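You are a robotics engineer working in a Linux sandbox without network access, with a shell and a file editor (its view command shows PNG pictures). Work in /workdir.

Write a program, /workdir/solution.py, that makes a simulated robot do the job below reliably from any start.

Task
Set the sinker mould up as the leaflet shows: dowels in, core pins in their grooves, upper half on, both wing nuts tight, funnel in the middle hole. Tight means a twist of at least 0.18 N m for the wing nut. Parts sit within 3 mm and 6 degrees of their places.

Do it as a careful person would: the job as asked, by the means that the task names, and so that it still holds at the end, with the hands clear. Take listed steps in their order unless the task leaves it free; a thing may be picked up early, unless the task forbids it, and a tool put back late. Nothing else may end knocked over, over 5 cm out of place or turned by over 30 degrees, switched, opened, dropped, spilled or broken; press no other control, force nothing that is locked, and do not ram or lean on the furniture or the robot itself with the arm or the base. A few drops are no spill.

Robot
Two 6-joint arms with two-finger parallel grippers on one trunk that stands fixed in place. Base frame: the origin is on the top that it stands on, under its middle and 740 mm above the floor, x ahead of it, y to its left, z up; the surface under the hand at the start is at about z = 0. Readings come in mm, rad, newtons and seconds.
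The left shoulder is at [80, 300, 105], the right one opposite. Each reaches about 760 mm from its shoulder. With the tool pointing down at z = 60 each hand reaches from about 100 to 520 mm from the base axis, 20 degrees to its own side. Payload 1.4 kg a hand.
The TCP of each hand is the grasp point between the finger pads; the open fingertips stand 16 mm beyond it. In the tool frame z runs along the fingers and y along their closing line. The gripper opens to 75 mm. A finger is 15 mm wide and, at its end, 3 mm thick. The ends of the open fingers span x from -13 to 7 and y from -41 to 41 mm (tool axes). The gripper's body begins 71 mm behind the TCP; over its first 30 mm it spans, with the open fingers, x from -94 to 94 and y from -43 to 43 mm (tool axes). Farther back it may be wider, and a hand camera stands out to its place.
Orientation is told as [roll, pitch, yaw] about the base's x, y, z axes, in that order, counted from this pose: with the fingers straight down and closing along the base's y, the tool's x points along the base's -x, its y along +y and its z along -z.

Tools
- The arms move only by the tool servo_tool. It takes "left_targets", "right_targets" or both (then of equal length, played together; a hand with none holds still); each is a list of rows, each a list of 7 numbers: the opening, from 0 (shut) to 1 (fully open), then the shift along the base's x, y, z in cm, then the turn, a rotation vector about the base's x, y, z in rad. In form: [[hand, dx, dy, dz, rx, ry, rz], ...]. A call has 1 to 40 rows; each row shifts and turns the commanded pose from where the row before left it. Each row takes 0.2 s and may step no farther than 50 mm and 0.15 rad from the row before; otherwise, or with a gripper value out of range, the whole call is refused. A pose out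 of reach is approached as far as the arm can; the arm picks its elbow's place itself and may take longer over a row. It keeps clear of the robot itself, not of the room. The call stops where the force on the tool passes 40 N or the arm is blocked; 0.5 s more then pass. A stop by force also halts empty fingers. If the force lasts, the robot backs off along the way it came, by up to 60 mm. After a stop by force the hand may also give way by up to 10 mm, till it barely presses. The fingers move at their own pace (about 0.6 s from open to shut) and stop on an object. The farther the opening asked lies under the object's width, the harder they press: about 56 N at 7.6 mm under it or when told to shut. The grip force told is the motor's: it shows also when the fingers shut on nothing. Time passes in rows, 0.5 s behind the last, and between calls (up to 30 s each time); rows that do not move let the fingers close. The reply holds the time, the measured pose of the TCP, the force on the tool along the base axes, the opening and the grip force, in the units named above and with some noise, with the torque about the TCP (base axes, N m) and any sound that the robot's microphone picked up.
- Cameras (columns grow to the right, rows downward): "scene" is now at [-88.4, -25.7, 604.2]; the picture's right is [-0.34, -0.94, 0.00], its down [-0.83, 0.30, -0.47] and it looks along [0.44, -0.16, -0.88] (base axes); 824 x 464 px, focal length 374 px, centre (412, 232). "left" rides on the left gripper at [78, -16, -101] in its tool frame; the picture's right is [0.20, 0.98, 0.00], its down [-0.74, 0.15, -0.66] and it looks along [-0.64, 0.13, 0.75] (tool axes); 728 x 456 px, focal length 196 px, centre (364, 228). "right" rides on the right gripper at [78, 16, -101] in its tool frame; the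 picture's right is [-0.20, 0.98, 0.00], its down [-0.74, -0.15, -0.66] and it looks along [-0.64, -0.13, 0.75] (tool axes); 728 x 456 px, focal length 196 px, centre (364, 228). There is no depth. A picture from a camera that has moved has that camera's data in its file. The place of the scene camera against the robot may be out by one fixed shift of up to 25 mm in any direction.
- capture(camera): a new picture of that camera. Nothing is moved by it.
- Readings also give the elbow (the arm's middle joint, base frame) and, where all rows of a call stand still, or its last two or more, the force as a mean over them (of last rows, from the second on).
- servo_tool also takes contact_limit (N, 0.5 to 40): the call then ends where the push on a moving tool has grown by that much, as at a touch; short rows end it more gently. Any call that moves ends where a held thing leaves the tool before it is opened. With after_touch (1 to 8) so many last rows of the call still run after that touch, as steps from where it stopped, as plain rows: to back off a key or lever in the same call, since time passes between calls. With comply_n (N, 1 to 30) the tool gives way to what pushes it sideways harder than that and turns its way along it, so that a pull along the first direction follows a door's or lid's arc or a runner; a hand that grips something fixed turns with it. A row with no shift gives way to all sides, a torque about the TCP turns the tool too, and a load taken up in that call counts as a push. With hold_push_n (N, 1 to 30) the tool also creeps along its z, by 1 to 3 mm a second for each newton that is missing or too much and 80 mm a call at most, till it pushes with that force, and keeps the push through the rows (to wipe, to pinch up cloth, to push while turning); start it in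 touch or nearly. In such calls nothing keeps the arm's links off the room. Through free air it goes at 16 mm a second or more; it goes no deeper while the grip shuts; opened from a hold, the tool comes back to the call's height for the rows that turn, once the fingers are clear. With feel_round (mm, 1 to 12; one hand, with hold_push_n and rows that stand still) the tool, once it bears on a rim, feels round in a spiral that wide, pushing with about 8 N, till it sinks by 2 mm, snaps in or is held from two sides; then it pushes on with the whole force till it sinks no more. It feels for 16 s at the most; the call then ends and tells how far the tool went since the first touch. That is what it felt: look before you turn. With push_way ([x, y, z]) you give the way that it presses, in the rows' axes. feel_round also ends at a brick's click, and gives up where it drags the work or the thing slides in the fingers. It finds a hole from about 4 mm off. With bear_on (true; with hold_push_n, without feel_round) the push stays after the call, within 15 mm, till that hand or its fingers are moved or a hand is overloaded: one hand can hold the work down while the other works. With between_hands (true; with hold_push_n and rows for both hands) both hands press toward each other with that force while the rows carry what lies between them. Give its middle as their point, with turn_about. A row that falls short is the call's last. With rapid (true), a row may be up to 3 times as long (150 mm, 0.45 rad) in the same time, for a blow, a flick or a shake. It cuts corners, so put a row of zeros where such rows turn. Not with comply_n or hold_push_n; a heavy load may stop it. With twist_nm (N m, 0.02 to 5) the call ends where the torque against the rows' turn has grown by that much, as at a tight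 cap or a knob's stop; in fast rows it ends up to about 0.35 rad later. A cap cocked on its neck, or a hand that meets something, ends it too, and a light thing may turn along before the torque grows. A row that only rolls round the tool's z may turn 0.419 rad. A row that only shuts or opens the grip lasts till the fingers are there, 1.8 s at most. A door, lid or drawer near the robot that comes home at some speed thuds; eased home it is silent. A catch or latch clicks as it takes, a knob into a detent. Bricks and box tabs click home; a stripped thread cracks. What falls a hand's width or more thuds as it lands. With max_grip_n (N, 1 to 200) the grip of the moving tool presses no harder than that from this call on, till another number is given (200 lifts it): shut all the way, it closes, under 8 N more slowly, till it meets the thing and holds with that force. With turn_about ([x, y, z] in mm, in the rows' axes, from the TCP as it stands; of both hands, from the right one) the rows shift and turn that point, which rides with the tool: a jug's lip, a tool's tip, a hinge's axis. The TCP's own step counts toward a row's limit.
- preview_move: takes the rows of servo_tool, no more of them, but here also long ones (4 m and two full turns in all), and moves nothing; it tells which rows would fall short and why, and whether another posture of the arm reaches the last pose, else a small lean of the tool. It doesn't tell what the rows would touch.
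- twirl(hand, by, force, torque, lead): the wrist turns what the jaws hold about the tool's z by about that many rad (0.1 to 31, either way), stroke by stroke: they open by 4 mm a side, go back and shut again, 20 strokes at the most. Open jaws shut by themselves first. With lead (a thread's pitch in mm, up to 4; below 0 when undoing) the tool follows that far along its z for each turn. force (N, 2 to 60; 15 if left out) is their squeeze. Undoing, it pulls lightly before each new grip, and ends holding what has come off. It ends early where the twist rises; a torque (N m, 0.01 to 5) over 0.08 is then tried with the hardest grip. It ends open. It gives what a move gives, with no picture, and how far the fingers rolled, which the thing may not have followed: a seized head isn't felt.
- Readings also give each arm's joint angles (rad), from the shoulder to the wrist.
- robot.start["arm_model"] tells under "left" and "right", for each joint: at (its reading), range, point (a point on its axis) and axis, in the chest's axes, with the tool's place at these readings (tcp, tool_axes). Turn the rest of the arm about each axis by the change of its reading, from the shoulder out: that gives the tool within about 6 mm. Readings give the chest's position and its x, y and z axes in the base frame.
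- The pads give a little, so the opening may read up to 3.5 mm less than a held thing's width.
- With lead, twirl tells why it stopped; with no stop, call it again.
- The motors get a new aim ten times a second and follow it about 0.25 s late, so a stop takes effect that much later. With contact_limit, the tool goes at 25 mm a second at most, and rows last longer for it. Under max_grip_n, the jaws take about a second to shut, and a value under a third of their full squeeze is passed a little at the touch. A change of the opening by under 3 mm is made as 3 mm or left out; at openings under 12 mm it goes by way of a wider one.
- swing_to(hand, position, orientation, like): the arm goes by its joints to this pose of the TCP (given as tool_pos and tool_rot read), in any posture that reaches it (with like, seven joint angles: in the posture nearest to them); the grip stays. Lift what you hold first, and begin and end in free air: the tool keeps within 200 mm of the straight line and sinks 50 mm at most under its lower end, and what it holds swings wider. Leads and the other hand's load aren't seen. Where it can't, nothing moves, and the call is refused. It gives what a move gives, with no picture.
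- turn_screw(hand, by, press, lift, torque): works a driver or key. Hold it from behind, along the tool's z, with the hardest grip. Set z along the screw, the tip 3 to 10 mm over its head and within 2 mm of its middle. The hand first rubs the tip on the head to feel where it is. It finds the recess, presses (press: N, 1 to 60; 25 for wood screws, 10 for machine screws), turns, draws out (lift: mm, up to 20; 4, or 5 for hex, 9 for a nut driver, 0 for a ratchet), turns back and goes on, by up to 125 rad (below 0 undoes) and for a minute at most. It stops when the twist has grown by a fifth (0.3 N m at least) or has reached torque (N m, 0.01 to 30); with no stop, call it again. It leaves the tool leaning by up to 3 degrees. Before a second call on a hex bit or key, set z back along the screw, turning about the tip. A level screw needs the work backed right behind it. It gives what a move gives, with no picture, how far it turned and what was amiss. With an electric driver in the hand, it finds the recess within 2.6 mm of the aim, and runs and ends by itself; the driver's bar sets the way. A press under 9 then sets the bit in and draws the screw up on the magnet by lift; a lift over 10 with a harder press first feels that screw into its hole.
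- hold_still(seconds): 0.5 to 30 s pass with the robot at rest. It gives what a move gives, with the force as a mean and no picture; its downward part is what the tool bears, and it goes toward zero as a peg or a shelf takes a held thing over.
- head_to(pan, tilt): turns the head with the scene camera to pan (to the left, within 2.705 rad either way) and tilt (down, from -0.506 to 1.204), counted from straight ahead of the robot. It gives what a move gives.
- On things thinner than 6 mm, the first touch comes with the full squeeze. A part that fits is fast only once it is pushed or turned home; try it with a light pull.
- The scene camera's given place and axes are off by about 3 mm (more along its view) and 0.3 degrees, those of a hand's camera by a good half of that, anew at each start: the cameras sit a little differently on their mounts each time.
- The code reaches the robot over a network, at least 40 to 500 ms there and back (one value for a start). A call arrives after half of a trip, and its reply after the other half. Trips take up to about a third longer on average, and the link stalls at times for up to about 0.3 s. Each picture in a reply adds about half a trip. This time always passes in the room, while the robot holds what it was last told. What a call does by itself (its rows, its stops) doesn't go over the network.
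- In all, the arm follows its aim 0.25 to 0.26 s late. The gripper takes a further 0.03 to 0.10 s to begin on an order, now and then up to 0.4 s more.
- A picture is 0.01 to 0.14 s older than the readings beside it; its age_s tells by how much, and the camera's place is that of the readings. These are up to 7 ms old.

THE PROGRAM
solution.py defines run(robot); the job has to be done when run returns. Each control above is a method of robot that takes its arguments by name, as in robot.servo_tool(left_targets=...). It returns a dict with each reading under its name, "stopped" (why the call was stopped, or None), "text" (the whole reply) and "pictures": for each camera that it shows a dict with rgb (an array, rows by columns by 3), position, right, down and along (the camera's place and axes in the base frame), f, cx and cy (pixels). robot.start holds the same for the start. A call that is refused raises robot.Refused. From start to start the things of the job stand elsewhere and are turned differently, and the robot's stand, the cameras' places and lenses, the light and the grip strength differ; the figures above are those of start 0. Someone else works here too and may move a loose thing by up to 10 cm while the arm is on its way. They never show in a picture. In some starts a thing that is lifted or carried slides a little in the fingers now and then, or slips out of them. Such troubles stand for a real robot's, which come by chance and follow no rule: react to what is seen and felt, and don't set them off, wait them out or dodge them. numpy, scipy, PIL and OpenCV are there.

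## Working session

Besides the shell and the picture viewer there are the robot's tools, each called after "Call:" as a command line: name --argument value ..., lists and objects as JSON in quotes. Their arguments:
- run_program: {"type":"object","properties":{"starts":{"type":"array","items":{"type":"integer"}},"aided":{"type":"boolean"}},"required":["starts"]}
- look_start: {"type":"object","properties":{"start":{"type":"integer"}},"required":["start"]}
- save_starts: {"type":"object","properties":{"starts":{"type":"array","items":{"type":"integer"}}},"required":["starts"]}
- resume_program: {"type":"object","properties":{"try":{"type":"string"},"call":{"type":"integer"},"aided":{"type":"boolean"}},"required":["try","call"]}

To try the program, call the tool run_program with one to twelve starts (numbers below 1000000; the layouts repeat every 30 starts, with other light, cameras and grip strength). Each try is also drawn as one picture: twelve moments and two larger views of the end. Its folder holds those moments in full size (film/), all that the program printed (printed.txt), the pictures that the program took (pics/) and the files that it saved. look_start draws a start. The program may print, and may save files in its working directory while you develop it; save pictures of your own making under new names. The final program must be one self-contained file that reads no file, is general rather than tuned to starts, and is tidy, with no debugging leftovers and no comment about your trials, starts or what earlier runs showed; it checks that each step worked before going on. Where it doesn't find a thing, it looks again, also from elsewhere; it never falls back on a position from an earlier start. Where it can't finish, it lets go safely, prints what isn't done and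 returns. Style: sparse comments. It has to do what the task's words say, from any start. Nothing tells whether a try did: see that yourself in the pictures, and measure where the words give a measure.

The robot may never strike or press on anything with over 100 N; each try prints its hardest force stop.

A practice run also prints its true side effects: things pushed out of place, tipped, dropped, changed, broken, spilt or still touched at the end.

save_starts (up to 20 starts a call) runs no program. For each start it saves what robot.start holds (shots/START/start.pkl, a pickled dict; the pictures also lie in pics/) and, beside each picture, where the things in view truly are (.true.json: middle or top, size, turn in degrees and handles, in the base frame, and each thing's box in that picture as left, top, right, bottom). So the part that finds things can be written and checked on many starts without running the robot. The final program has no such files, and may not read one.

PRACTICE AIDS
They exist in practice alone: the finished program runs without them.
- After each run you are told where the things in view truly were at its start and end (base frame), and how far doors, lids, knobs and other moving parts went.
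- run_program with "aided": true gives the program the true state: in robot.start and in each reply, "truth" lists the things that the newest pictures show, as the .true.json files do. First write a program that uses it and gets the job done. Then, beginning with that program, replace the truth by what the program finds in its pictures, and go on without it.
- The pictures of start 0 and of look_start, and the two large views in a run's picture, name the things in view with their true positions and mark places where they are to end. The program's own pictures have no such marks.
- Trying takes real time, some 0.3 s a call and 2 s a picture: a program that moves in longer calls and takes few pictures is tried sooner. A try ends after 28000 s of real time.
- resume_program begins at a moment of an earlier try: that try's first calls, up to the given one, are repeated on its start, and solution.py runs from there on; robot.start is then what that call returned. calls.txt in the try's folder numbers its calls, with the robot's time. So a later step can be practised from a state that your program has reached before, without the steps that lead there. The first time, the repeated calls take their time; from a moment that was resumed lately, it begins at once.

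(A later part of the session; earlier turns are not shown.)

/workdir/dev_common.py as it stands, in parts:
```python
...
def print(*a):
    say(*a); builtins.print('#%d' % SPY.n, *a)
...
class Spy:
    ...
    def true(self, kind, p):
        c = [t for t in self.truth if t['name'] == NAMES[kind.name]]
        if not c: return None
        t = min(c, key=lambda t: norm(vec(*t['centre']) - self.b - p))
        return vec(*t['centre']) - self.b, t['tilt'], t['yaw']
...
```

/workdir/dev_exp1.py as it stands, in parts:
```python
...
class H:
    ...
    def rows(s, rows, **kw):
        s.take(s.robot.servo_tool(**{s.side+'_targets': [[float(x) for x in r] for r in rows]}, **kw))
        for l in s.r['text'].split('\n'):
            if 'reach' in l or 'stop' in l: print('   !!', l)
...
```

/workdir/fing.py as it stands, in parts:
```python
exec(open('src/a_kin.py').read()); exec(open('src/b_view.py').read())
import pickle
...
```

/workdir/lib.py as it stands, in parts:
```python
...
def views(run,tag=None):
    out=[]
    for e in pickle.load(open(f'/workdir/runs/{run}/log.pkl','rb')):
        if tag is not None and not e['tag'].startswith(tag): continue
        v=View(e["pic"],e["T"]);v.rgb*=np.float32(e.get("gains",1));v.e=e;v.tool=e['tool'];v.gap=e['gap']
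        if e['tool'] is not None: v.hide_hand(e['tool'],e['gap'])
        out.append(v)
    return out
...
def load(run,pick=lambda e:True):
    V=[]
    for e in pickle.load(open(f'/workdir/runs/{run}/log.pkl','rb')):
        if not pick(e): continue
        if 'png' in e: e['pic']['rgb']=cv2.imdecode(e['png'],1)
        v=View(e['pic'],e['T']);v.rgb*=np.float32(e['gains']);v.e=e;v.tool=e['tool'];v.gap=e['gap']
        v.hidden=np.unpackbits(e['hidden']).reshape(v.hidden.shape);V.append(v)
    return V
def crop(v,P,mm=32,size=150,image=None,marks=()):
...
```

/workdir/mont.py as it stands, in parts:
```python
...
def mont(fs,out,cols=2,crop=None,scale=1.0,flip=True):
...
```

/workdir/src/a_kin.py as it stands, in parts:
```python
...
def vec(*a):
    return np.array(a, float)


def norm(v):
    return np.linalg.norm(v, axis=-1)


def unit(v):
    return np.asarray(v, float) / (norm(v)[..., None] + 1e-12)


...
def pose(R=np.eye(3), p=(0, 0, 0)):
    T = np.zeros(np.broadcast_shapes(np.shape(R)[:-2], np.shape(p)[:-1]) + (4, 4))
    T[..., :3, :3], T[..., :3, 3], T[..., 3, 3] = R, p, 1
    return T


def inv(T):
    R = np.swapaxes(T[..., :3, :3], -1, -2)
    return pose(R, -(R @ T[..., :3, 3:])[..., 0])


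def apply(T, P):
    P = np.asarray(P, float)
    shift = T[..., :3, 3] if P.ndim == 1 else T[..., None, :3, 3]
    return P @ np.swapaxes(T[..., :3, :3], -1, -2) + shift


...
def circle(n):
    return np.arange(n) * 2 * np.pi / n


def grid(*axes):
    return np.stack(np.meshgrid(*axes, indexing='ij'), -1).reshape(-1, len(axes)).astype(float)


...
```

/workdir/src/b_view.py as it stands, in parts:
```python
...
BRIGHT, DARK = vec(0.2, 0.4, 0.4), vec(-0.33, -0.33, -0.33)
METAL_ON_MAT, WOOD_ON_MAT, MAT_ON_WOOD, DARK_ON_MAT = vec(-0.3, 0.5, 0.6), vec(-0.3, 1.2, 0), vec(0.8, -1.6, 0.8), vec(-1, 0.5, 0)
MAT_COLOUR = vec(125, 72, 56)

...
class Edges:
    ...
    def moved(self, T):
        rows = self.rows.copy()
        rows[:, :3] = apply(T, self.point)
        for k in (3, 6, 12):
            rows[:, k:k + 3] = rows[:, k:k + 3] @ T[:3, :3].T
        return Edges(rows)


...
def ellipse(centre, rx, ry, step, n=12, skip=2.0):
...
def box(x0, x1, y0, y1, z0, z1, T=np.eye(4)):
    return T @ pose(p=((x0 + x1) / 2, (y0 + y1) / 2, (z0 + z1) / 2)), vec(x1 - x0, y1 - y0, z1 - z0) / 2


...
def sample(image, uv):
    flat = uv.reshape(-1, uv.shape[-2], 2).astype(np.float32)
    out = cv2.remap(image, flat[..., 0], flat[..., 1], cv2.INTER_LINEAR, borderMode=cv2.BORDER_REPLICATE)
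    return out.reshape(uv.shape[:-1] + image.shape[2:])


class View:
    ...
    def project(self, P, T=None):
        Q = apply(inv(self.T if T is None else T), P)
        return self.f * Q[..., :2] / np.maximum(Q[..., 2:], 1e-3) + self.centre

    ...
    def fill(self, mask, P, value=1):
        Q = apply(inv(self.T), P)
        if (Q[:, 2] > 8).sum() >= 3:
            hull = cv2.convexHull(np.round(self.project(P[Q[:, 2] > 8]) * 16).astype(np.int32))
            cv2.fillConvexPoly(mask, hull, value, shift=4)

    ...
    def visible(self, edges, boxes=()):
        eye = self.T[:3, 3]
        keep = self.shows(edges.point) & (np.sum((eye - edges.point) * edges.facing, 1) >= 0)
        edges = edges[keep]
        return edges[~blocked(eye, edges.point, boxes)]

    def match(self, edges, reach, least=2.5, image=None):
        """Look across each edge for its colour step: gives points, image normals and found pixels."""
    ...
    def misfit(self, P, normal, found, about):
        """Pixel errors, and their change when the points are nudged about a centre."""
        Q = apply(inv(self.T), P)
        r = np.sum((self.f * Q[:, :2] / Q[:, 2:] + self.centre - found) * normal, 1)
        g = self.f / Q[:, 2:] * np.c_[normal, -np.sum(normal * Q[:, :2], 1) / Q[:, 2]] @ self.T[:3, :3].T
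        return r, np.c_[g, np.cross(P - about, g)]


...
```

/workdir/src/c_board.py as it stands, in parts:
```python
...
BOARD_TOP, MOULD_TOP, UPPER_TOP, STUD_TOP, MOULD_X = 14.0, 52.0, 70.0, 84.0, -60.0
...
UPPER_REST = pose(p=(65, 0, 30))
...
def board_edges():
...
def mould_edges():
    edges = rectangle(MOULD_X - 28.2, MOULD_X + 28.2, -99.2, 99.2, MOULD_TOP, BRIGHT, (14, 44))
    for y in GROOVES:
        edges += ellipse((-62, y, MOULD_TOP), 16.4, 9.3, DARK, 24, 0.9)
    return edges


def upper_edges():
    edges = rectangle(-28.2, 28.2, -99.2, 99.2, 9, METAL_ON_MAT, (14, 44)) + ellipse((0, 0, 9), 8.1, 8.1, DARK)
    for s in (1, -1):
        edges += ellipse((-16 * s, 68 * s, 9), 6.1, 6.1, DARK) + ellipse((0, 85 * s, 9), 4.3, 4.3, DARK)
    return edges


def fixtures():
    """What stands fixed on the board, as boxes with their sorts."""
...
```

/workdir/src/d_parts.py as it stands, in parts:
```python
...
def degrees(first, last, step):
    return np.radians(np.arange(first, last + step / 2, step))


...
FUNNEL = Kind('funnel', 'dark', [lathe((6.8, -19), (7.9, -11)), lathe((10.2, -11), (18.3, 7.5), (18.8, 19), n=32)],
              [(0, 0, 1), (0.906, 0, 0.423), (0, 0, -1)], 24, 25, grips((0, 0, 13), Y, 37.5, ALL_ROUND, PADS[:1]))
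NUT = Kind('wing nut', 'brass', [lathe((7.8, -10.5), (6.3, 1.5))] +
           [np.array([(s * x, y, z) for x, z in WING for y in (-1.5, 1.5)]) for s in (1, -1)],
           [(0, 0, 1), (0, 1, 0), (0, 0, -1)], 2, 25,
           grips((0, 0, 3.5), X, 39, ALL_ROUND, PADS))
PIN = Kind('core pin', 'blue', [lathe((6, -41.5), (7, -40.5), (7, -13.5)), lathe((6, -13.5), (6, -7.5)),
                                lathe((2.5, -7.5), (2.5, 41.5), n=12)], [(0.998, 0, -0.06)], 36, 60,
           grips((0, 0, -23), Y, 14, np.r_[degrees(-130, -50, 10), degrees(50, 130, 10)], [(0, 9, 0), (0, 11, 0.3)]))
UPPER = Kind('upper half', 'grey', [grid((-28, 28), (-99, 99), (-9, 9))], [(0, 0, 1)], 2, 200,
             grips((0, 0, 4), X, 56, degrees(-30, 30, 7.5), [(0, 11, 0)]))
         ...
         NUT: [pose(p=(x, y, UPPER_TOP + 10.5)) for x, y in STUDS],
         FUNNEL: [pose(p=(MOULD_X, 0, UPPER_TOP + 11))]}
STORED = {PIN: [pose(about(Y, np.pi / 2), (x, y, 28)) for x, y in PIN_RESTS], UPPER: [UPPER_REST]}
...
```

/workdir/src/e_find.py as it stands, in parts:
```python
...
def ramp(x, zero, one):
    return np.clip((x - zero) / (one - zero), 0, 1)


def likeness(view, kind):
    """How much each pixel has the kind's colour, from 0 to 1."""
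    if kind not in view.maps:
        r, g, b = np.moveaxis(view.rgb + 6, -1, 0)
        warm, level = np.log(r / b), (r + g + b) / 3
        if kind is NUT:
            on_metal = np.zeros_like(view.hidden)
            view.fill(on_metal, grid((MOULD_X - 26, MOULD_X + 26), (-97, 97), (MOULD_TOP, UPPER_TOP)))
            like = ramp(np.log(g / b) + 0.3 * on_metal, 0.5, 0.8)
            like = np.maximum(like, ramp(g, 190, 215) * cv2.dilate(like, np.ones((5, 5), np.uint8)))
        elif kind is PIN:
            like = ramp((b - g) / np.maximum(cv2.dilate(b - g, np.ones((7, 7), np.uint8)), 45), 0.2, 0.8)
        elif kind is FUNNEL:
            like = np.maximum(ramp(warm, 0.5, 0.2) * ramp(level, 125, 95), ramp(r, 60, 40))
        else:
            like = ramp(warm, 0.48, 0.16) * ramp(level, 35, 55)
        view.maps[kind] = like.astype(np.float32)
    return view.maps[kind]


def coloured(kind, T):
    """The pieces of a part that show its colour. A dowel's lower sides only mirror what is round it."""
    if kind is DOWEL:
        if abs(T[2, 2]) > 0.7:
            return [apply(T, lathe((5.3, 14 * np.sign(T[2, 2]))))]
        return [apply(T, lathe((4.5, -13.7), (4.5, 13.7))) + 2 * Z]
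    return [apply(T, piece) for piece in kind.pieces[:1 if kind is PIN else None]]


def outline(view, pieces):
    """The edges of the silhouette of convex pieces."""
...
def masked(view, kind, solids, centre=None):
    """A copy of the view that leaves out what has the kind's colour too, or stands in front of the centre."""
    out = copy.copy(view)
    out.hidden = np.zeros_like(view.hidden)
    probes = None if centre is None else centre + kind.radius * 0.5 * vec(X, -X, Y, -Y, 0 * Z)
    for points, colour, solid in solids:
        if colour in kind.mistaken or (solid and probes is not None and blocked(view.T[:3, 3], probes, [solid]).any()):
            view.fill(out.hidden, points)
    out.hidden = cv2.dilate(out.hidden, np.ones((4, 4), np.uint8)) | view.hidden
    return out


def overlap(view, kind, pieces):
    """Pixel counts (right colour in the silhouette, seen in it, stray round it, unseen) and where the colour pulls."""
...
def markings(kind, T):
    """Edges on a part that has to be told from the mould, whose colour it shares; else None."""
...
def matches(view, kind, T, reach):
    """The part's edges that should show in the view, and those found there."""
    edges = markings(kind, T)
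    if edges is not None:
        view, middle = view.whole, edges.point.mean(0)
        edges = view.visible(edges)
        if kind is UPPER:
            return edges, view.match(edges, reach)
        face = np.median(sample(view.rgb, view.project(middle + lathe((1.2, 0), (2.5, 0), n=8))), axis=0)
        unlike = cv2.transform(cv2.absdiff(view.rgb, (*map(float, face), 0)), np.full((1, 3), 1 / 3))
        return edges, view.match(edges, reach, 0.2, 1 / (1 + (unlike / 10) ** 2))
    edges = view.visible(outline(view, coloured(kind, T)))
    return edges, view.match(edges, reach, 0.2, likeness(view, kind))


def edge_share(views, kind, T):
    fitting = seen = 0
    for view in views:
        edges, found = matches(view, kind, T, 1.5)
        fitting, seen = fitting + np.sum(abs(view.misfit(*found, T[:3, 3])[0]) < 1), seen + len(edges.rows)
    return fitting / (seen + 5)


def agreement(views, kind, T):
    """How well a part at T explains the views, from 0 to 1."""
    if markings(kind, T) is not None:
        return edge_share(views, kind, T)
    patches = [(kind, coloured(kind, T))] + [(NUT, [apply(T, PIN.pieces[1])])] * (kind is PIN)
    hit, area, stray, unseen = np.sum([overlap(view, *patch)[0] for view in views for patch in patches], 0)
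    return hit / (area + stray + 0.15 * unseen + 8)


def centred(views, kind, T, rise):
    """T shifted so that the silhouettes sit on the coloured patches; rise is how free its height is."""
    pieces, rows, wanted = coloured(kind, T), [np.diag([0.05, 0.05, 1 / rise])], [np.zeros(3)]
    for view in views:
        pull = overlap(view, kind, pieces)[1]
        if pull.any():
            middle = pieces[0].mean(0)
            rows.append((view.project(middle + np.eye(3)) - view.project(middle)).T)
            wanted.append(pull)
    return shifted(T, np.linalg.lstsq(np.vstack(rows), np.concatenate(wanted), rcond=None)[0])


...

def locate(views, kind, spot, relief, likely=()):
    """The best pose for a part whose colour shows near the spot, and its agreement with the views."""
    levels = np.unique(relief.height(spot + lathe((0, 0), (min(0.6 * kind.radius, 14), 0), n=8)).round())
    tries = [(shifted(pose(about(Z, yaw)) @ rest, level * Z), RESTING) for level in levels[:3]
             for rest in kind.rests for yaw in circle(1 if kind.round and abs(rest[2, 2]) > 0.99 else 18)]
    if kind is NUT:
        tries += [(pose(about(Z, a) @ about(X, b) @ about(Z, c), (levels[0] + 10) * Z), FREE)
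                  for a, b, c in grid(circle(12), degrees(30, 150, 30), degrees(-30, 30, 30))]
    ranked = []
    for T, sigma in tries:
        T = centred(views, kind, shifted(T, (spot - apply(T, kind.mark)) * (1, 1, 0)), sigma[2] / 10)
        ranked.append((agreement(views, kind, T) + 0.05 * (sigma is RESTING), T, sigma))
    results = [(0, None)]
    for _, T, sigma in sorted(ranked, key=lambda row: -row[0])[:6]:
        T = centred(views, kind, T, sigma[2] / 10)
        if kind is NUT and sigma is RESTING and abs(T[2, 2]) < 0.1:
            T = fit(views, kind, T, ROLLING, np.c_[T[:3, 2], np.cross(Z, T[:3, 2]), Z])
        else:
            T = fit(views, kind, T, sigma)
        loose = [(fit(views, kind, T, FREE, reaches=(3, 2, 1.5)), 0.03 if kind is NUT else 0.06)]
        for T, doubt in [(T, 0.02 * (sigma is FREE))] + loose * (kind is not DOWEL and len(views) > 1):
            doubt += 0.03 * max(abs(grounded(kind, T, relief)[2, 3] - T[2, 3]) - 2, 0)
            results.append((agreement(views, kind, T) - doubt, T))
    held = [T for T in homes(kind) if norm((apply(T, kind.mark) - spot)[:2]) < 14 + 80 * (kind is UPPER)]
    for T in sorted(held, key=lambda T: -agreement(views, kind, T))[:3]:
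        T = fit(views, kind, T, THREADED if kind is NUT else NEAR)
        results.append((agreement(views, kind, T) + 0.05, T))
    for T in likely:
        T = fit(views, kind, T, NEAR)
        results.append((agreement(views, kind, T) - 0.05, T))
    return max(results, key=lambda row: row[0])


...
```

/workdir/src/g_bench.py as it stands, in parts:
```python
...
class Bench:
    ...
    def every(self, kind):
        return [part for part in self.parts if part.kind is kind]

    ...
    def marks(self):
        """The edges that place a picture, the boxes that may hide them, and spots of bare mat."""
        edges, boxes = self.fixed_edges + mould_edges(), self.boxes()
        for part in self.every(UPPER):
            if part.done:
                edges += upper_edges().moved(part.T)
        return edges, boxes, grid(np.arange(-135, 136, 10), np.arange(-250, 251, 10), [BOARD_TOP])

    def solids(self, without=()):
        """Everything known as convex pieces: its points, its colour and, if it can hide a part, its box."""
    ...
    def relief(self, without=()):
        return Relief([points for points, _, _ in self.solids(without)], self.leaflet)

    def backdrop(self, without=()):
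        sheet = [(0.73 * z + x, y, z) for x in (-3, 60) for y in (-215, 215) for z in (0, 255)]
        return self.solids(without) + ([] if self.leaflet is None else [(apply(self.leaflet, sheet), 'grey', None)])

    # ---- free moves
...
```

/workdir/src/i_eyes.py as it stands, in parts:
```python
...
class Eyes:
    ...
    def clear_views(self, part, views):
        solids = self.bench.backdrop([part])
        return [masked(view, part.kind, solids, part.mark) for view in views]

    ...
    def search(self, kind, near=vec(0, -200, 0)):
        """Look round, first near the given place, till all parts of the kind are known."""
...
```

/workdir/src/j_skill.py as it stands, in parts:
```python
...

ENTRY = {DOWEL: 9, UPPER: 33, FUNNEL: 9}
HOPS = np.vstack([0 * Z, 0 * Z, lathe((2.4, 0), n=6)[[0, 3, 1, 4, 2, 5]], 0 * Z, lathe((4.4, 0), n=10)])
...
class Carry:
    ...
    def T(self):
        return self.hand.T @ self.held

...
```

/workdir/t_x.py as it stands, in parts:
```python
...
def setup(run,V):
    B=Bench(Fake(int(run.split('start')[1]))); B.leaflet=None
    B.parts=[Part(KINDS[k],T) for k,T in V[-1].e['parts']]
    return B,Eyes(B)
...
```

```bash
cd /workdir && cat > t_g.py <<'E'
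import sys,re
for run in sys.argv[1:]:
    print('==',run); cur=None; rows=[]
    for l in open(f'runs/{run}/notes.txt'):
        l=re.sub(r'\s+',' ',l).replace('[ ','[').replace(' ]',']')
        if l.startswith('PLAN'):
            cur=[l[5:].replace('wing nut ','').replace(' r0','').replace('right','r').replace('left','l')] if 'wing nut' in l else None
            if cur: rows.append(cur)
        elif cur is not None:
            if 'refresh' in l and len(cur)==1: cur.append('R '+re.sub(r'.* t(\d+) \| err',r't\1',l))
            elif 'at grip' in l: cur.append(l.split()[0]+' room '+l.split()[3]+' '+re.search(r'\[(\S+ \S+ \S+)',l).group(1))
            elif 'shut' in l: cur.append('S '+re.search(r'\[(\S+ \S+ \S+)',l).group(1)+' g'+l.split()[-1])
            elif 'lifted' in l: cur.append('L '+re.sub(r'.* t(\d+) \| err',r't\1',l))
            elif 'Setback' in l: cur.append('FAIL')
    for r in rows:
        if r[0].split()[2]=='39.0' and 'True' not in r[0]: print('|'.join(x.strip() for x in r).replace(' False',''))
E
python3 t_g.py 024_start{1,2,3,4,5} | cut -c1-220
```

```text
== 024_start1
== 024_start2
== 024_start3
== 024_start4
== 024_start5
```

```bash
cd /workdir && grep "PLAN wing" runs/024_start1/notes.txt | head -3; sed -i "s/r\[0\].split()\[2\]=='39.0'/float(r[0].split()[2])==39/" t_g.py; python3 t_g.py 024_start{1,2,3,4,5} | cut -c1-220
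```

```text
PLAN wing nut 20.5 right 30.0 -167,-199,27 y0 p0 r0 -> 61,-245,44 y57 p0 r0 False
PLAN wing nut 20.2 right 26.0 -171,-169,27 y-30 p0 r0 -> 61,-248,44 y50 p0 r0 False
PLAN wing nut 11.3 right 39 50,-243,30 y58 p37 r0 -> 59,-234,37 y90 p-32 r0 False
== 024_start1
11.3 r 39 50,-243,30 y58 p37 -> 59,-234,37 y90 p-32|R t91 [-0.1 -0.5 -0.6] t90|#414 room 2.3 0.6 -0.5 -0.2|S 2. 1.2 0.1 g37.7|L t89 [-1.1 -1.6 -0.4] t89 [0.54 -0. 10.89]|FAIL
15.2 r 39 128,-242,30 y84 p-14 -> -63,26,91 y60 p55|R t89 [0.6 -0.1 -0.2] t90|#614 room 2.5 -0.6 0.3 0.5|S -1.4 0.9 0.5 g37.7|L t91 [0.1 0.6 0.6] t90 [3.97 -0. 11.11]|FAIL
18.7 r 39 134,-232,31 y66 p7 -> -58,-28,88 y60 p7|R t90 [0.5 -0.2 0.2] t90|#634 room 3.1 1. 0.3 -2.|S 1.5 0.4 -1.5 g37.7|L t91 [0.7 0. 0.5] t91 [5.87 -0. 7.92]
13.8 l 39 -56,-25,87 y59 p-30 -> 89,128,34 y-89 p49|R t91 [0.3 0.9 0.3] t90|#666 room 1.3 0.1 0.4 -1.3|S 0.7 -1.8 -0.4 g37.7|L t90 [1.4 2.3 0.8] t90 [0.56 -0. 10.76]
== 024_start2
17.3 r 39 -204,-61,15 y55 p10 -> -200,-59,17 y90 p-15|R t116 [-0.3 -0.5 0.5] t122|#353 room 2.0 0.2 -0.3 1.|S 1.5 0.8 0.5 g38.5|L t115 [0.9 -0.9 0.1] t121 [-0.3 -0. 9.31]
12.6 r 39 -201,-64,16 y89 p37 -> -57,-36,94 y-59 p-32|R t95 [1. 0.4 -0.9] t90|#380 room 2.0 0.1 -0.7 0.7|S 6.4 4. -1.9 g37.4|L t88 [2.3 -4.1 1.8] t89 [0.81 -0. 8.08]
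13.6 r 39 136,-204,30 y-97 p-37 -> -199,-67,21 y90 p42|R t91 [0.2 -0.2 -0.4] t90|#580 room 1.7 -0.1 -0.9 0.5|S 1.3 -2.8 0.9 g0.0|FAIL
9.0 r 39 -198,-56,21 y157 p7 -> -199,-60,20 y120 p7|R t0 [-0.2 -1.1 0.1] t0|#621 room 6.2 0.1 0.3 -0.4|S 0.5 -0.5 -2.1 g38.2|L t1 [-0. -4. -0.4] t1 [-0.49 -0. 8.51]
== 024_start3
13.4 r 39 -189,-104,16 y128 p37 -> 70,-247,35 y-89 p-42|R t89 [0.2 -0.4 -0.8] t90|#361 room 1.8 0.8 -0.3 0.4|S 2.8 1.4 -0.4 g37.8|L t90 [1. -0.9 1.] t90 [-2.03 -0. 12.25]
16.4 r 39 -193,-98,17 y24 p7 -> -199,-96,17 y90 p7|R t85 [1.2 0. -1.1] t90|#593 room 3.6 0.2 0. -1.2|S 1.1 -0.9 -1. g37.8|L t90 [1.3 -0. 0.1] t90 [5.39 -0. 8.46]
12.6 l 39 -201,-90,15 y-91 p45 -> -56,37,92 y60 p-35|R t89 [0.5 -0.3 -0.6] t90|#624 room 1.6 0.3 -0.7 0.3|S 1.4 -3.9 1. g37.8|L t89 [-0.4 -2.4 1.8] t89 [2.54 -0. 10.43]
== 024_start4
12.0 r 39 72,-242,30 y82 p37 -> 80,-247,35 y-89 p-42|R t91 [-0.2 -0.3 -0.4] t90|#301 room 1.1 -0.5 -1.1 -0.1|S -1.8 1.7 2. g37.1|FAIL
14.9 r 39 24,-109,30 y77 p37 -> 80,-247,35 y-89 p-42|R t89 [0.2 0.5 -0.8] t90|#765 room 1.6 0. -0.6 0.1|S 1.6 -1.1 0.2 g37.7|L t89 [0.4 -0.3 0.1] t89 [-1.66 -0. 12.82]
== 024_start5
18.9 r 39 -198,-68,16 y98 p23 -> -190,-68,18 y90 p-15|R t128 [0.6 -0.4 0.4] t122|#312 room 2.0 0.4 -1.1 1.|S 1. -0.9 1.4 g38.2|L t128 [-0.4 -0.6 -0.2] t122 [-1.65 -0. 12.28]
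13.3 r 39 -187,-78,16 y91 p37 -> -57,-36,93 y-59 p-32|R t90 [-0.1 1. -0.7] t90|#339 room 2.0 0.9 0.6 0.7|S 3. 1.9 -0.3 g37.8|L t89 [0.8 -1.2 1.1] t89 [0.03 -0. 10.76]
14.3 r 39 -103,-263,31 y-109 p-30 -> -193,-75,22 y60 p39|R t90 [0.3 -0. -0.9] t90|#530 room 2.1 0.3 -1. 0.6|S -2.7 1.7 0.4 g37.8|L t90 [-0.6 -1.9 0.1] t90 [0.47 -0. 11.66]
```

```bash
cd /workdir && cat > t_a.py <<'E'
exec(open('t_x.py').read().split("if __name__")[0])
ims=[]
for r,ns in (('024_start1',(883,885,887)),('024_start2',(842,844,846)),('024_start5',(804,806,808))):
    for v in load(r,lambda e:e['n'] in ns):
        ims.append(crop(v,(-60,0,80),45,200,marks=[outline(v,coloured(FUNNEL,pose(p=(-60,0,78)))).point[::3]])); ims.append(crop(v,(-60,0,80),45,200,likeness(v,FUNNEL)*180+(v.hidden>0)*70))
for v in load('024_start3',lambda e:e['n'] in (23,25,823)):
    P=(144,-36,33);ims.append(crop(v,P,55,200)); ims.append(crop(v,P,55,200,likeness(v,FUNNEL)*180+(v.hidden>0)*70))
mont(ims,'pics/m.png',6,None,1,False)
E
python3 t_a.py
```

```text
(no output)
```

View /workdir/pics/m.png

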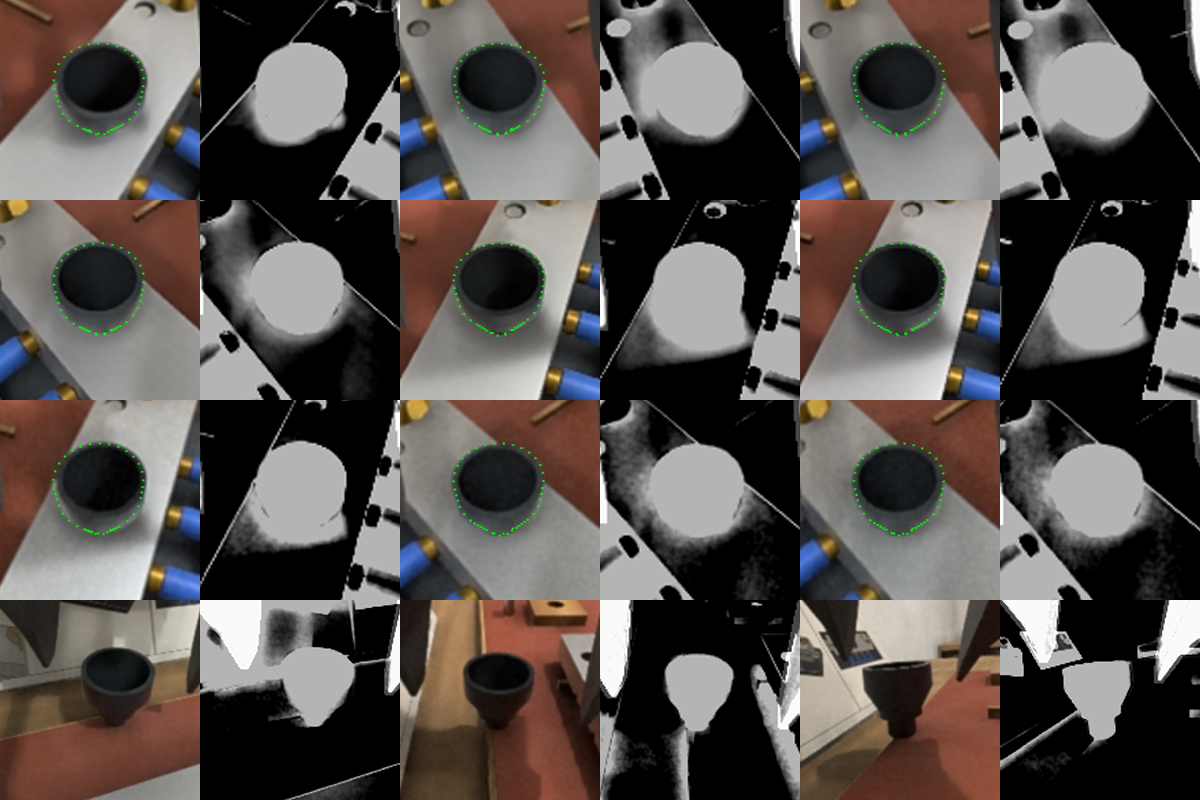

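```bash
cd /workdir && cat > t_a.py <<'E'
exec(open('t_x.py').read().split("if __name__")[0])
prof=[]
for r,ns in (('024_start1',(883,885,887,24,26)),('024_start2',(842,844,846,24,26)),('024_start5',(804,806,808,24,26)),('024_start4',(24,26)),('024_start3',(23,25))):
    for v in load(r,lambda e:e['n'] in ns):
        t=[t for t in v.e['truth'] if t['name']=='pouring funnel'][0]; c=t['centre']
        # refine the centre by the inner ring
        best=None
        g=v.rgb.mean(2)
        rs=np.arange(12,23,.5); A=circle(48)
        def P(c): return c+np.stack([np.outer(rs,np.cos(A)),np.outer(rs,np.sin(A)),np.full((len(rs),48),19.)],-1)
        for dx in np.arange(-2,2.1,.25):
            for dy in np.arange(-2,2.1,.25):
                s=sample(g,v.project(P(c+(dx,dy,0)))).mean(1)
                k=np.max(s[2:10]-s[:8])
                if best is None or k>best[0]: best=(k,dx,dy,s)
        far=np.cos(A-np.arctan2(*(c-v.T[:3,3])[1::-1]))>.3
        s=sample(g,v.project(P(c+(best[1],best[2],0))))
        print(r[-1],v.e['n'],best[1:3],' '.join('%d'%x for x in s.mean(1)[2:14]),'| far',' '.join('%d'%x for x in s[:,far].mean(1)[2:18]))
print(rs[2:18])
E
python3 t_a.py
```

```text
1 24 (np.float64(0.0), np.float64(0.25)) 12 12 11 11 12 16 24 34 41 44 45 44 | far 16 15 15 14 15 17 21 28 35 39 42 45 49 53 58 60
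1 26 (np.float64(0.25), np.float64(0.0)) 7 7 6 6 7 11 18 28 36 39 41 44 | far 9 9 9 9 10 15 24 34 43 48 50 53 58 62 65 67
1 883 (np.float64(0.0), np.float64(-0.5)) 12 12 11 11 13 18 27 38 47 51 54 61 | far 18 17 17 16 17 20 26 34 42 48 55 65 79 93 102 105
1 885 (np.float64(0.0), np.float64(0.25)) 18 17 17 16 16 19 27 37 45 49 51 56 | far 21 21 20 20 20 22 28 36 43 49 54 60 69 78 84 85
1 887 (np.float64(-0.25), np.float64(0.25)) 16 16 15 14 15 18 26 35 42 45 48 52 | far 19 18 18 17 17 18 22 28 35 40 45 52 63 74 81 84
2 24 (np.float64(0.25), np.float64(0.0)) 12 12 12 11 11 13 19 30 40 43 44 47 | far 17 17 16 16 15 16 21 30 39 43 45 52 65 78 85 87
2 26 (np.float64(0.25), np.float64(0.25)) 7 7 7 7 7 9 16 27 36 39 40 41 | far 10 10 10 9 10 12 19 30 38 42 44 48 53 58 61 62
2 842 (np.float64(-0.25), np.float64(-0.25)) 19 18 18 16 16 18 26 38 47 50 52 56 | far 22 22 21 21 20 22 27 37 46 51 54 60 69 78 82 83
2 844 (np.float64(-0.25), np.float64(-1.0)) 12 12 12 12 12 13 19 30 37 40 42 52 | far 15 15 14 14 15 16 22 30 37 41 47 60 81 99 110 112
2 846 (np.float64(-0.5), np.float64(-0.75)) 11 11 11 11 11 14 21 31 38 40 43 52 | far 13 14 14 14 13 15 18 27 36 41 46 57 76 98 111 115
5 24 (np.float64(0.25), np.float64(0.0)) 8 8 8 8 9 12 18 26 33 37 39 44 | far 12 12 12 13 14 16 21 28 34 39 46 54 66 77 84 87
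5 26 (np.float64(0.25), np.float64(0.0)) 6 6 6 6 7 10 16 25 32 35 36 38 | far 8 8 9 9 9 12 18 25 32 36 39 42 45 48 50 52
5 804 (np.float64(-2.0), np.float64(-2.0)) 13 15 18 22 25 31 41 51 62 70 76 82 | far 16 19 23 28 34 43 55 69 81 91 99 105 111 116 119 121
5 806 (np.float64(0.25), np.float64(0.75)) 18 18 17 16 17 20 28 38 46 50 53 57 | far 21 20 20 20 22 25 31 39 46 50 55 62 70 76 80 81
5 808 (np.float64(0.0), np.float64(0.75)) 17 17 16 15 16 20 27 36 44 48 50 55 | far 20 20 19 19 19 21 26 34 41 46 51 58 66 74 78 80
4 24 (np.float64(0.25), np.float64(0.0)) 8 8 8 8 9 11 17 25 31 34 35 38 | far 13 13 13 12 13 14 18 25 31 35 39 43 50 58 64 67
4 26 (np.float64(0.5), np.float64(0.0)) 7 7 7 7 8 12 18 27 34 37 38 39 | far 7 7 8 8 8 10 14 20 26 31 33 36 39 43 46 48
3 23 (np.float64(2.0), np.float64(-2.0)) 34 35 37 38 39 40 41 42 43 43 44 45 | far 29 33 36 39 42 46 48 50 53 55 58 60 62 65 66 69
3 25 (np.float64(1.75), np.float64(-0.75)) 6 6 7 9 13 19 26 34 40 46 51 57 | far 7 8 10 14 20 26 34 41 49 57 65 73 79 83 86 88
[13.  13.5 14.  14.5 15.  15.5 16.  16.5 17.  17.5 18.  18.5 19.  19.5 20.  20.5]
```

```bash
cd /workdir && cat > t_a.py <<'E'
exec(open('t_x.py').read().split("if __name__")[0])
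ims=[]
for v in load('024_start3',lambda e:e['n'] in (23,25,823)):
    t=[t for t in v.e['truth'] if t['name']=='pouring funnel'][0]; print(v.e['tag'],v.e['fit'],t['centre'],t['tilt'],[t['centre'] for t in v.e['truth'] if t['name']=='casting board'])
    ims.append(crop(v,t['centre'],110,400,marks=[outline(v,coloured(FUNNEL,pose(p=t['centre']))).point[::2],board_edges().point,mould_edges().point]))
mont(ims,'pics/m.png',3,None,1,False)
print(open('runs/024_start3/notes.txt').read()[:900])
E
python3 t_a.py
```

```text
left (87, 140) [144. -36.  33.] 0 [array([ 0.,  0., 14.])]
left (155, 291) [144. -36.  33.] 0 [array([ 0.,  0., 14.])]
left (205, 274) [144. -36.  33.] 0 [array([ 0.,  0., 14.])]
#23 examine funnel 0.77 [157.4 -57.9  28.2] t65 | err [ 13.4 -21.9  -4.8] t0
#25 examine funnel 0.76 [150.3 -57.8  28.3] t65 | err [  6.3 -21.8  -4.7] t0
#28 examine wing nut 0.85 [-157.2 -268.1   10.1] t71 | err [-0.2 -0.1 -0.9] t70
#30 examine wing nut 0.83 [-157.  -267.9   10.5] t69 | err [-0.   0.1 -0.5] t70
#32 examine wing nut 0.86 [-167.2 -153.5    7.8] t90 | err [ 0.8  0.5 -1.2] t81
#34 examine wing nut 0.84 [-167.6 -154.3    9.8] t81 | err [ 0.4 -0.3  0.8] t81
#36 examine dowel 0.72 [  33.2 -295.3   14. ] t0 | err [ 0.2 -0.3  0. ] t0
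#38 examine dowel 0.76 [  33.3 -295.1   14. ] t0 | err [ 0.3 -0.1  0. ] t0
#40 examine dowel 0.69 [ 121.6 -187.7   28. ] t0 | err [ 0.6 -0.7 -0. ] t0
#42 examine dowel 0.74 [ 121.2 -187.2   28. ] t0 | err [ 0.2 -0.2 -0. ] t0
PLAN dowel 5.5 right 12 120,-187,41 y4 p7 r0 -> -44,-68,70 y45 p7 r0 True
#44 refresh dowel 0.79 [ 121.3 -187.1   27.6] t0 | e
```

View /workdir/pics/m.png

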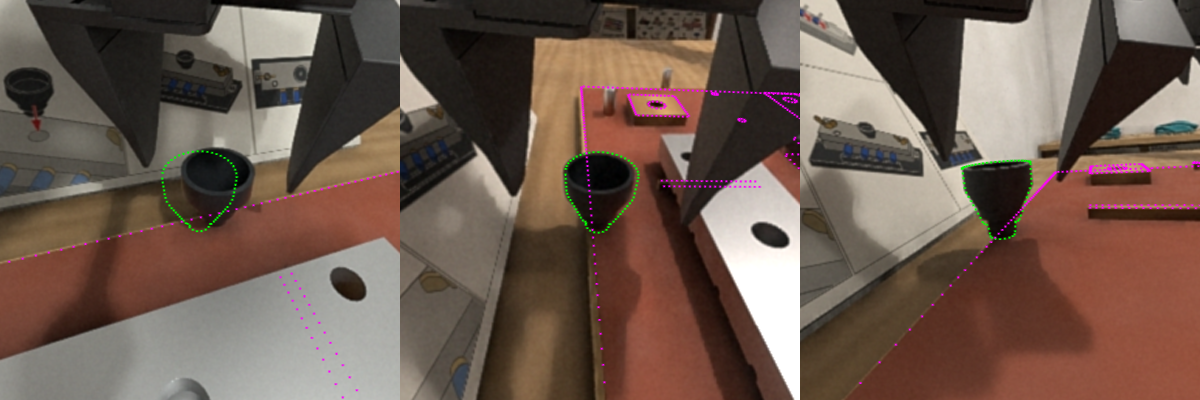

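```bash
cd /workdir && cat > t_a.py <<'E'
exec(open('t_x.py').read().split("if __name__")[0])
E=board_edges()+mould_edges(); boxes=[s for s,_ in fixtures()]+[box(-28,28,-99,99,-9,9,UPPER_REST)]
for s in (3,1,5):
  o=[]
  for v in load(f'024_start{s}',lambda e:e['n']<46 and e['tag']!='scene'):
    seen=v.visible(E,boxes); P=v.tool[:3,3]+v.tool[:3,2]*45
    found=v.match(seen,1.5); r,J=v.misfit(*found,P)
    H=J.T@J/.49+np.diag([1e-2]*3+[1/.05**2]*3); C=np.linalg.inv(H)
    o.append('%d%s %d/%d sd%.1f'%(v.e['n'],v.e['tag'][0],*v.e['fit'],np.sqrt(np.linalg.eigvalsh(C[:3,:3]).max())))
  print(s,'; '.join(o))
E
python3 t_a.py
```

```text
3 9r 554/560 sd0.1; 11r 441/470 sd0.2; 13r 175/182 sd0.4; 15r 203/233 sd0.2; 18l 501/513 sd0.1; 20l 107/121 sd0.7; 23l 87/140 sd1.4; 25l 155/291 sd0.4; 28r 202/204 sd0.3; 30r 133/133 sd0.9; 32r 260/275 sd0.4; 34r 202/228 sd0.2; 36r 142/143 sd0.3; 38r 296/308 sd0.2; 40r 209/213 sd0.3; 42r 133/138 sd0.2; 44r 129/133 sd0.2
1 9r 489/506 sd0.1; 11r 460/499 sd0.1; 13r 160/167 sd0.4; 15r 169/182 sd0.3; 18l 510/529 sd0.1; 20l 123/148 sd1.7; 24r 230/234 sd0.1; 26r 222/225 sd0.2; 28r 399/420 sd0.2; 30r 127/129 sd0.2; 32r 210/226 sd0.2; 34r 257/264 sd0.4; 36r 353/400 sd0.2; 38r 112/113 sd0.2; 40r 342/351 sd0.1; 42r 273/279 sd0.1; 44r 391/395 sd0.1
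5 9r 555/566 sd0.1; 11r 457/496 sd0.2; 13r 162/170 sd0.4; 15r 175/185 sd0.3; 18l 557/572 sd0.1; 20l 112/117 sd0.8; 24r 186/194 sd0.1; 26r 321/327 sd0.2; 28r 265/290 sd0.3; 30r 188/213 sd0.3; 32r 325/345 sd0.1; 34r 245/247 sd0.3; 36r 217/221 sd0.2; 38r 195/197 sd0.2; 40r 489/495 sd0.1; 42r 205/205 sd0.2; 45r 172/192 sd0.6
```

```bash
cd /workdir && python3 - <<'E'
import json,glob,collections
c=collections.Counter()
for s in range(30):
    f=(glob.glob(f'shots/{s}/pics/*scene.true.json')+glob.glob(f'shots/{s}/*scene*.true.json'))[0]
    T=json.load(open(f))
    if isinstance(T,dict): T=T.get('things',T)
    b=[t for t in T if t['name']=='casting board'][0]
    for t in T:
        if t['name'] in('upper mould half','core pin'): c[(t['name'][:4],t['centre'][0]-b['centre'][0],t['centre'][1]-b['centre'][1],t['centre'][2],t['yaw']-b['yaw'],t['tilt'])]+=1
print(c)
print([t['name'] for t in T])
E
cat runs/024_start1/printed.txt | tail -15 | cut -c1-200
```

```text
Counter({('core', -73.0, 210.0, 28.0, 0.0, 90): 30, ('core', -73.0, 160.0, 28.0, 0.0, 90): 30, ('core', 42.0, 210.0, 28.0, 0.0, 90): 30, ('core', 42.0, 160.0, 28.0, 0.0, 90): 30, ('uppe', 65.0, 0.0, 30.0, 0.0, 0): 30})
['core pin', 'core pin', 'core pin', 'core pin', 'steel dowel', 'steel dowel', 'upper mould half', 'pouring funnel', 'wing nut', 'wing nut', 'casting board', 'sinker mould', 'mould leaflet']
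#931 Setback: the right hand was stopped: stopped in row 23 (right hand): the force on the tool passed its limit at 40 N (the readings are from after the stop); the commanded pose is now the measured 
#933 Setback: the funnel is not where it was.
#1008 Setback: the funnel was not where it had been.
#1151 look(self, hand, *a, **k); keep(v, hand.side, parts=[(p.kind.name, p.T) for p in self.parts], fit=v.fit); return v
  File "solution.py", line 1210, in look
    return hand.look(self.marks(), cover, loaded)
           ~~~~~~~~~^^^^^^^^^^^^^^^^^^^^^^^^^^^^^
  File "solution.py", line 934, in look
    view = View(self.robot.capture(camera=self.side)['pictures'][self.side], self.T @ self.mount)
                ~~~~~~~~~~~~~~~~~~^^^^^^^^^^^^^^^^^^
  File "solution.py", line 1964, in call
    if self.n > CAP: raise RuntimeError('cap')
                     ^^^^^^^^^^^^^^^^^^^^^^^^^
RuntimeError: cap
```

```bash
cd /workdir && cp -r src src_ctx5 && python3 - <<'E'
import re
def sub(f,a,b,n=1):
    s=open('src/'+f).read(); assert s.count(a)>=1,(f,a); open('src/'+f,'w').write(s.replace(a,b) if n==0 else s.replace(a,b,n))
sub('d_parts.py',"UPPER_TOP + 11))]}","UPPER_TOP + 8))]}")
sub('j_skill.py',"FUNNEL: 9}","FUNNEL: 12}")
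sub('b_view.py',"MAT_COLOUR =","DULL = vec(-0.7, -0.2, -0.1)\nMAT_COLOUR =")
sub('e_find.py',"""        if kind is NUT:
            on_metal = np.zeros_like(view.hidden)
            view.fill(on_metal, grid((MOULD_X - 26, MOULD_X + 26), (-97, 97), (MOULD_TOP, UPPER_TOP)))
            like""","""        on_metal = np.zeros_like(view.hidden)
        view.fill(on_metal, grid((MOULD_X - 26, MOULD_X + 26), (-97, 97), (MOULD_TOP, UPPER_TOP)))
        if kind is NUT:
            like""")
sub('e_find.py',"ramp(level, 125, 95)","ramp(level + 28 * on_metal, 125, 95)")
sub('e_find.py',"""    return [apply(T, piece) for piece in kind.pieces[:1 if kind is PIN else None]]
""","""    if kind is FUNNEL and UPPER_TOP < T[2, 3] < UPPER_TOP + 12:
        return [np.maximum(apply(T, kind.pieces[1]), (-np.inf, -np.inf, UPPER_TOP))]
    return [apply(T, piece) for piece in kind.pieces[:1 if kind is PIN else None]]
""")
sub('e_find.py',"""            view.fill(out.hidden, points)
""","""            view.fill(out.hidden, points)
        elif colour == 'bright':
            view.fill(out.hidden, points, int(kind is not FUNNEL) * 0 if kind is FUNNEL else 0) if kind is FUNNEL else None
""")
sub('e_find.py',"""        elif colour == 'bright':
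            view.fill(out.hidden, points, int(kind is not FUNNEL) * 0 if kind is FUNNEL else 0) if kind is FUNNEL else None
""","""        elif colour == 'bright' and kind is FUNNEL:
            view.fill(out.hidden, points, 0)
""")
sub('e_find.py',"""    edges = view.visible(outline(view, coloured(kind, T)))
    return""","""    edges = outline(view, coloured(kind, T))
    if kind is FUNNEL:
        edges.rows[:, 9:12] = DULL
        if unit(apply(inv(T), view.T[:3, 3]) - 19 * Z)[2] > 0.3:
            edges += ellipse((0, 0, 19), 16.3, 16.3, DARK, 90).moved(T)
        edges = view.whole.visible(edges)
        return edges, view.whole.match(edges, reach, 4)
    edges = view.visible(edges)
    return""")
sub('e_find.py',"""    return hit / (area + stray + 0.15 * unseen + 8)
""","""    share = hit / (area + stray + 0.15 * unseen + 8)
    return (share + edge_share(views, kind, T)) / 2 if kind is FUNNEL else share
""")
sub('g_bench.py',"""        return self.solids(without) + ([] if self.leaflet is None else [(apply(self.leaflet, sheet), 'grey', None)])
""","""        faces = [(apply(part.T, grid((-26, 26), (-70, 70), [9])), 'bright', None) for part in self.every(UPPER) if part.done]
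        return ([] if self.leaflet is None else [(apply(self.leaflet, sheet), 'grey', None)]) + self.solids(without) + faces
""")
sub('g_bench.py',"""            if part.done:
                edges += upper_edges().moved(part.T)
""","""            if part.done or not part.handled:
                edges += upper_edges().moved(part.T if part.done else UPPER_REST)
""")
E
cat > t_a.py <<'E'
exec(open('t_x.py').read().split("if __name__")[0])
def go(run,ns,P,done):
    V=load(run,lambda e:e['n'] in ns); B,E=setup(run,V); B.leaflet=load(run,lambda e:e['tag']=='scene' and e['leaflet'] is not None)[0].e['leaflet']
    for p in B.every(UPPER): p.done=done
    part=B.every(FUNNEL)[0]; t=[t for t in V[-1].e['truth'] if t['name']=='pouring funnel'][0]
    o=[]
    for k in range(1,len(V)+1):
        vs=E.clear_views(part,V[:k]); sc,T=locate(vs,FUNNEL,part.mark,B.relief([part]))
        o.append('%.2f(e%.2f) %s t%d'%(sc,edge_share(vs,FUNNEL,T),(T[:3,3]-t['centre']).round(1),np.degrees(np.arccos(T[2,2]))))
    print(run[-1],ns,t['tilt'],' | '.join(o))
for r,ns in (('024_start1',(883,885)),('024_start2',(842,844)),('024_start5',(804,806)),('024_start3',(850,852)),('024_start3',(885,887)),('024_start5',(734,736))): go(r,ns,0,True)
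for s in (0,1,2,4,5): go(f'024_start{s}',(24,26),0,False)
go('024_start3',(25,823),0,False)
E
python3 t_a.py
```

```text
1 (883, 885) 0 0.89(e0.80) [ 0.1 -1.7 -1. ] t1 | 0.88(e0.76) [-0.8 -0.5  1.1] t1
2 (842, 844) 0 0.92(e0.84) [ 0.4  0.3 -0.3] t0 | 0.88(e0.81) [-0.3 -1.3  1. ] t1
5 (804, 806) 0 0.84(e0.74) [ 0.1 -1.5 -1.2] t1 | 0.84(e0.71) [-0.7 -0.2  1.1] t1
3 (850, 852) 67 0.80(e0.80) [0.5 1.2 0.2] t64 | 0.77(e0.74) [0.3 0.5 0.3] t65
3 (885, 887) 180 0.88(e0.93) [ 0.6 -0.1  0. ] t179 | 0.85(e0.88) [ 0.5 -0.3  0.1] t179
5 (734, 736) 66 0.37(e0.25) [ 4.3 12.2 -0.8] t64 | 0.34(e0.28) [ 8.5 11.4  0.3] t57
0 (24, 26) 0 0.75(e0.65) [ 0.  -0.1  0. ] t0 | 0.77(e0.67) [ 0. -0.  0.] t0
1 (24, 26) 0 0.87(e0.88) [-0.  -0.1  0. ] t0 | 0.85(e0.85) [-0. -0.  0.] t0
2 (24, 26) 0 0.87(e0.88) [0.1 0.1 0. ] t0 | 0.86(e0.85) [0.1 0.2 0.1] t0
4 (24, 26) 0 0.88(e0.91) [ 0.2 -0.2  0. ] t0 | 0.83(e0.81) [ 0.3 -0.   0.2] t0
5 (24, 26) 0 0.86(e0.83) [ 0.2 -0.1 -0. ] t0 | 0.82(e0.77) [0.1 0.  0.1] t0
3 (25, 823) 0 0.77(e0.72) [ 1.4 -1.2 -0. ] t0 | 0.79(e0.76) [ 1.  -1.5 -0.2] t0
```

```bash
cd /workdir && cat > ed.py <<'E'
def sub(f,a,b,n=1):
    s=open('src/'+f).read(); assert s.count(a)>=1,(f,a); open('src/'+f,'w').write(s.replace(a,b) if n==0 else s.replace(a,b,n))
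def between(f,a,b,new):
    s=open('src/'+f).read(); i=s.index(a); j=s.index(b,i) if b else len(s); open('src/'+f,'w').write(s[:i]+new+s[j:])
E
python3 - <<'E'
from ed import *
between('e_find.py','def agreement','def centred','''def coverage(views, kind, T):
    """How well the silhouette of a part at T covers the patches of its colour, from 0 to 1."""
    patches = [(kind, coloured(kind, T))] + [(NUT, [apply(T, PIN.pieces[1])])] * (kind is PIN)
    hit, area, stray, unseen = np.sum([overlap(view, *patch)[0] for view in views for patch in patches], 0)
    return hit / (area + stray + 0.15 * unseen + 8)


def agreement(views, kind, T):
    """How well a part at T explains the views, from 0 to 1."""
    if markings(kind, T) is not None:
        return edge_share(views, kind, T)
    if kind is FUNNEL:
        return (coverage(views, kind, T) + edge_share(views, kind, T)) / 2
    return coverage(views, kind, T)


''')
sub('e_find.py',"ranked.append((agreement(views, kind, T) + 0.05","ranked.append(((coverage if kind is FUNNEL else agreement)(views, kind, T) + 0.05")
sub('e_find.py',"""    for T in likely:
""","""    for T in likely:
""")
sub('e_find.py','''def locate(views, kind, spot, relief, likely=()):
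    """The best pose for a part whose colour shows near the spot, and its agreement with the views."""
''','''def locate(views, kind, spot, relief, likely=(), again=2):
    """The best pose for a part whose colour shows near the spot, and its agreement with the views."""
''')
sub('e_find.py','''    return max(results, key=lambda row: row[0])
''','''    score, T = max(results, key=lambda row: row[0])
    if again and score > 0.15 and norm((apply(T, kind.mark) - spot)[:2]) > 7:
        results.append(locate(views, kind, apply(T, kind.mark), relief, (), again - 1))
    return max(results, key=lambda row: row[0])
''')
E
python3 t_a.py
```

```text
1 (883, 885) 0 0.89(e0.80) [ 0.1 -1.7 -1. ] t1 | 0.88(e0.76) [-0.8 -0.5  1.1] t1
2 (842, 844) 0 0.92(e0.84) [ 0.4  0.3 -0.3] t0 | 0.88(e0.81) [-0.3 -1.3  1. ] t1
5 (804, 806) 0 0.84(e0.74) [ 0.1 -1.5 -1.2] t1 | 0.84(e0.71) [-0.7 -0.2  1.1] t1
3 (850, 852) 67 0.80(e0.80) [0.5 1.2 0.2] t64 | 0.77(e0.74) [0.3 0.5 0.3] t65
3 (885, 887) 180 0.88(e0.93) [ 0.6 -0.1  0. ] t179 | 0.85(e0.88) [ 0.5 -0.3  0.1] t179
5 (734, 736) 66 0.78(e0.72) [ 0.2 -0.4 -0.8] t65 | 0.76(e0.70) [ 0.1 -0.  -0.9] t65
0 (24, 26) 0 0.75(e0.65) [ 0.  -0.1  0. ] t0 | 0.77(e0.67) [ 0. -0.  0.] t0
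1 (24, 26) 0 0.87(e0.88) [-0.  -0.1  0. ] t0 | 0.85(e0.85) [-0. -0.  0.] t0
2 (24, 26) 0 0.87(e0.88) [0.1 0.1 0. ] t0 | 0.86(e0.85) [0.1 0.2 0.1] t0
4 (24, 26) 0 0.88(e0.91) [ 0.2 -0.2  0. ] t0 | 0.83(e0.81) [ 0.3 -0.   0.2] t0
5 (24, 26) 0 0.86(e0.83) [ 0.2 -0.1 -0. ] t0 | 0.82(e0.77) [0.1 0.  0.1] t0
3 (25, 823) 0 0.79(e0.75) [ 1.3 -1.1 -0. ] t0 | 0.79(e0.76) [ 1.  -1.5 -0.2] t0
```

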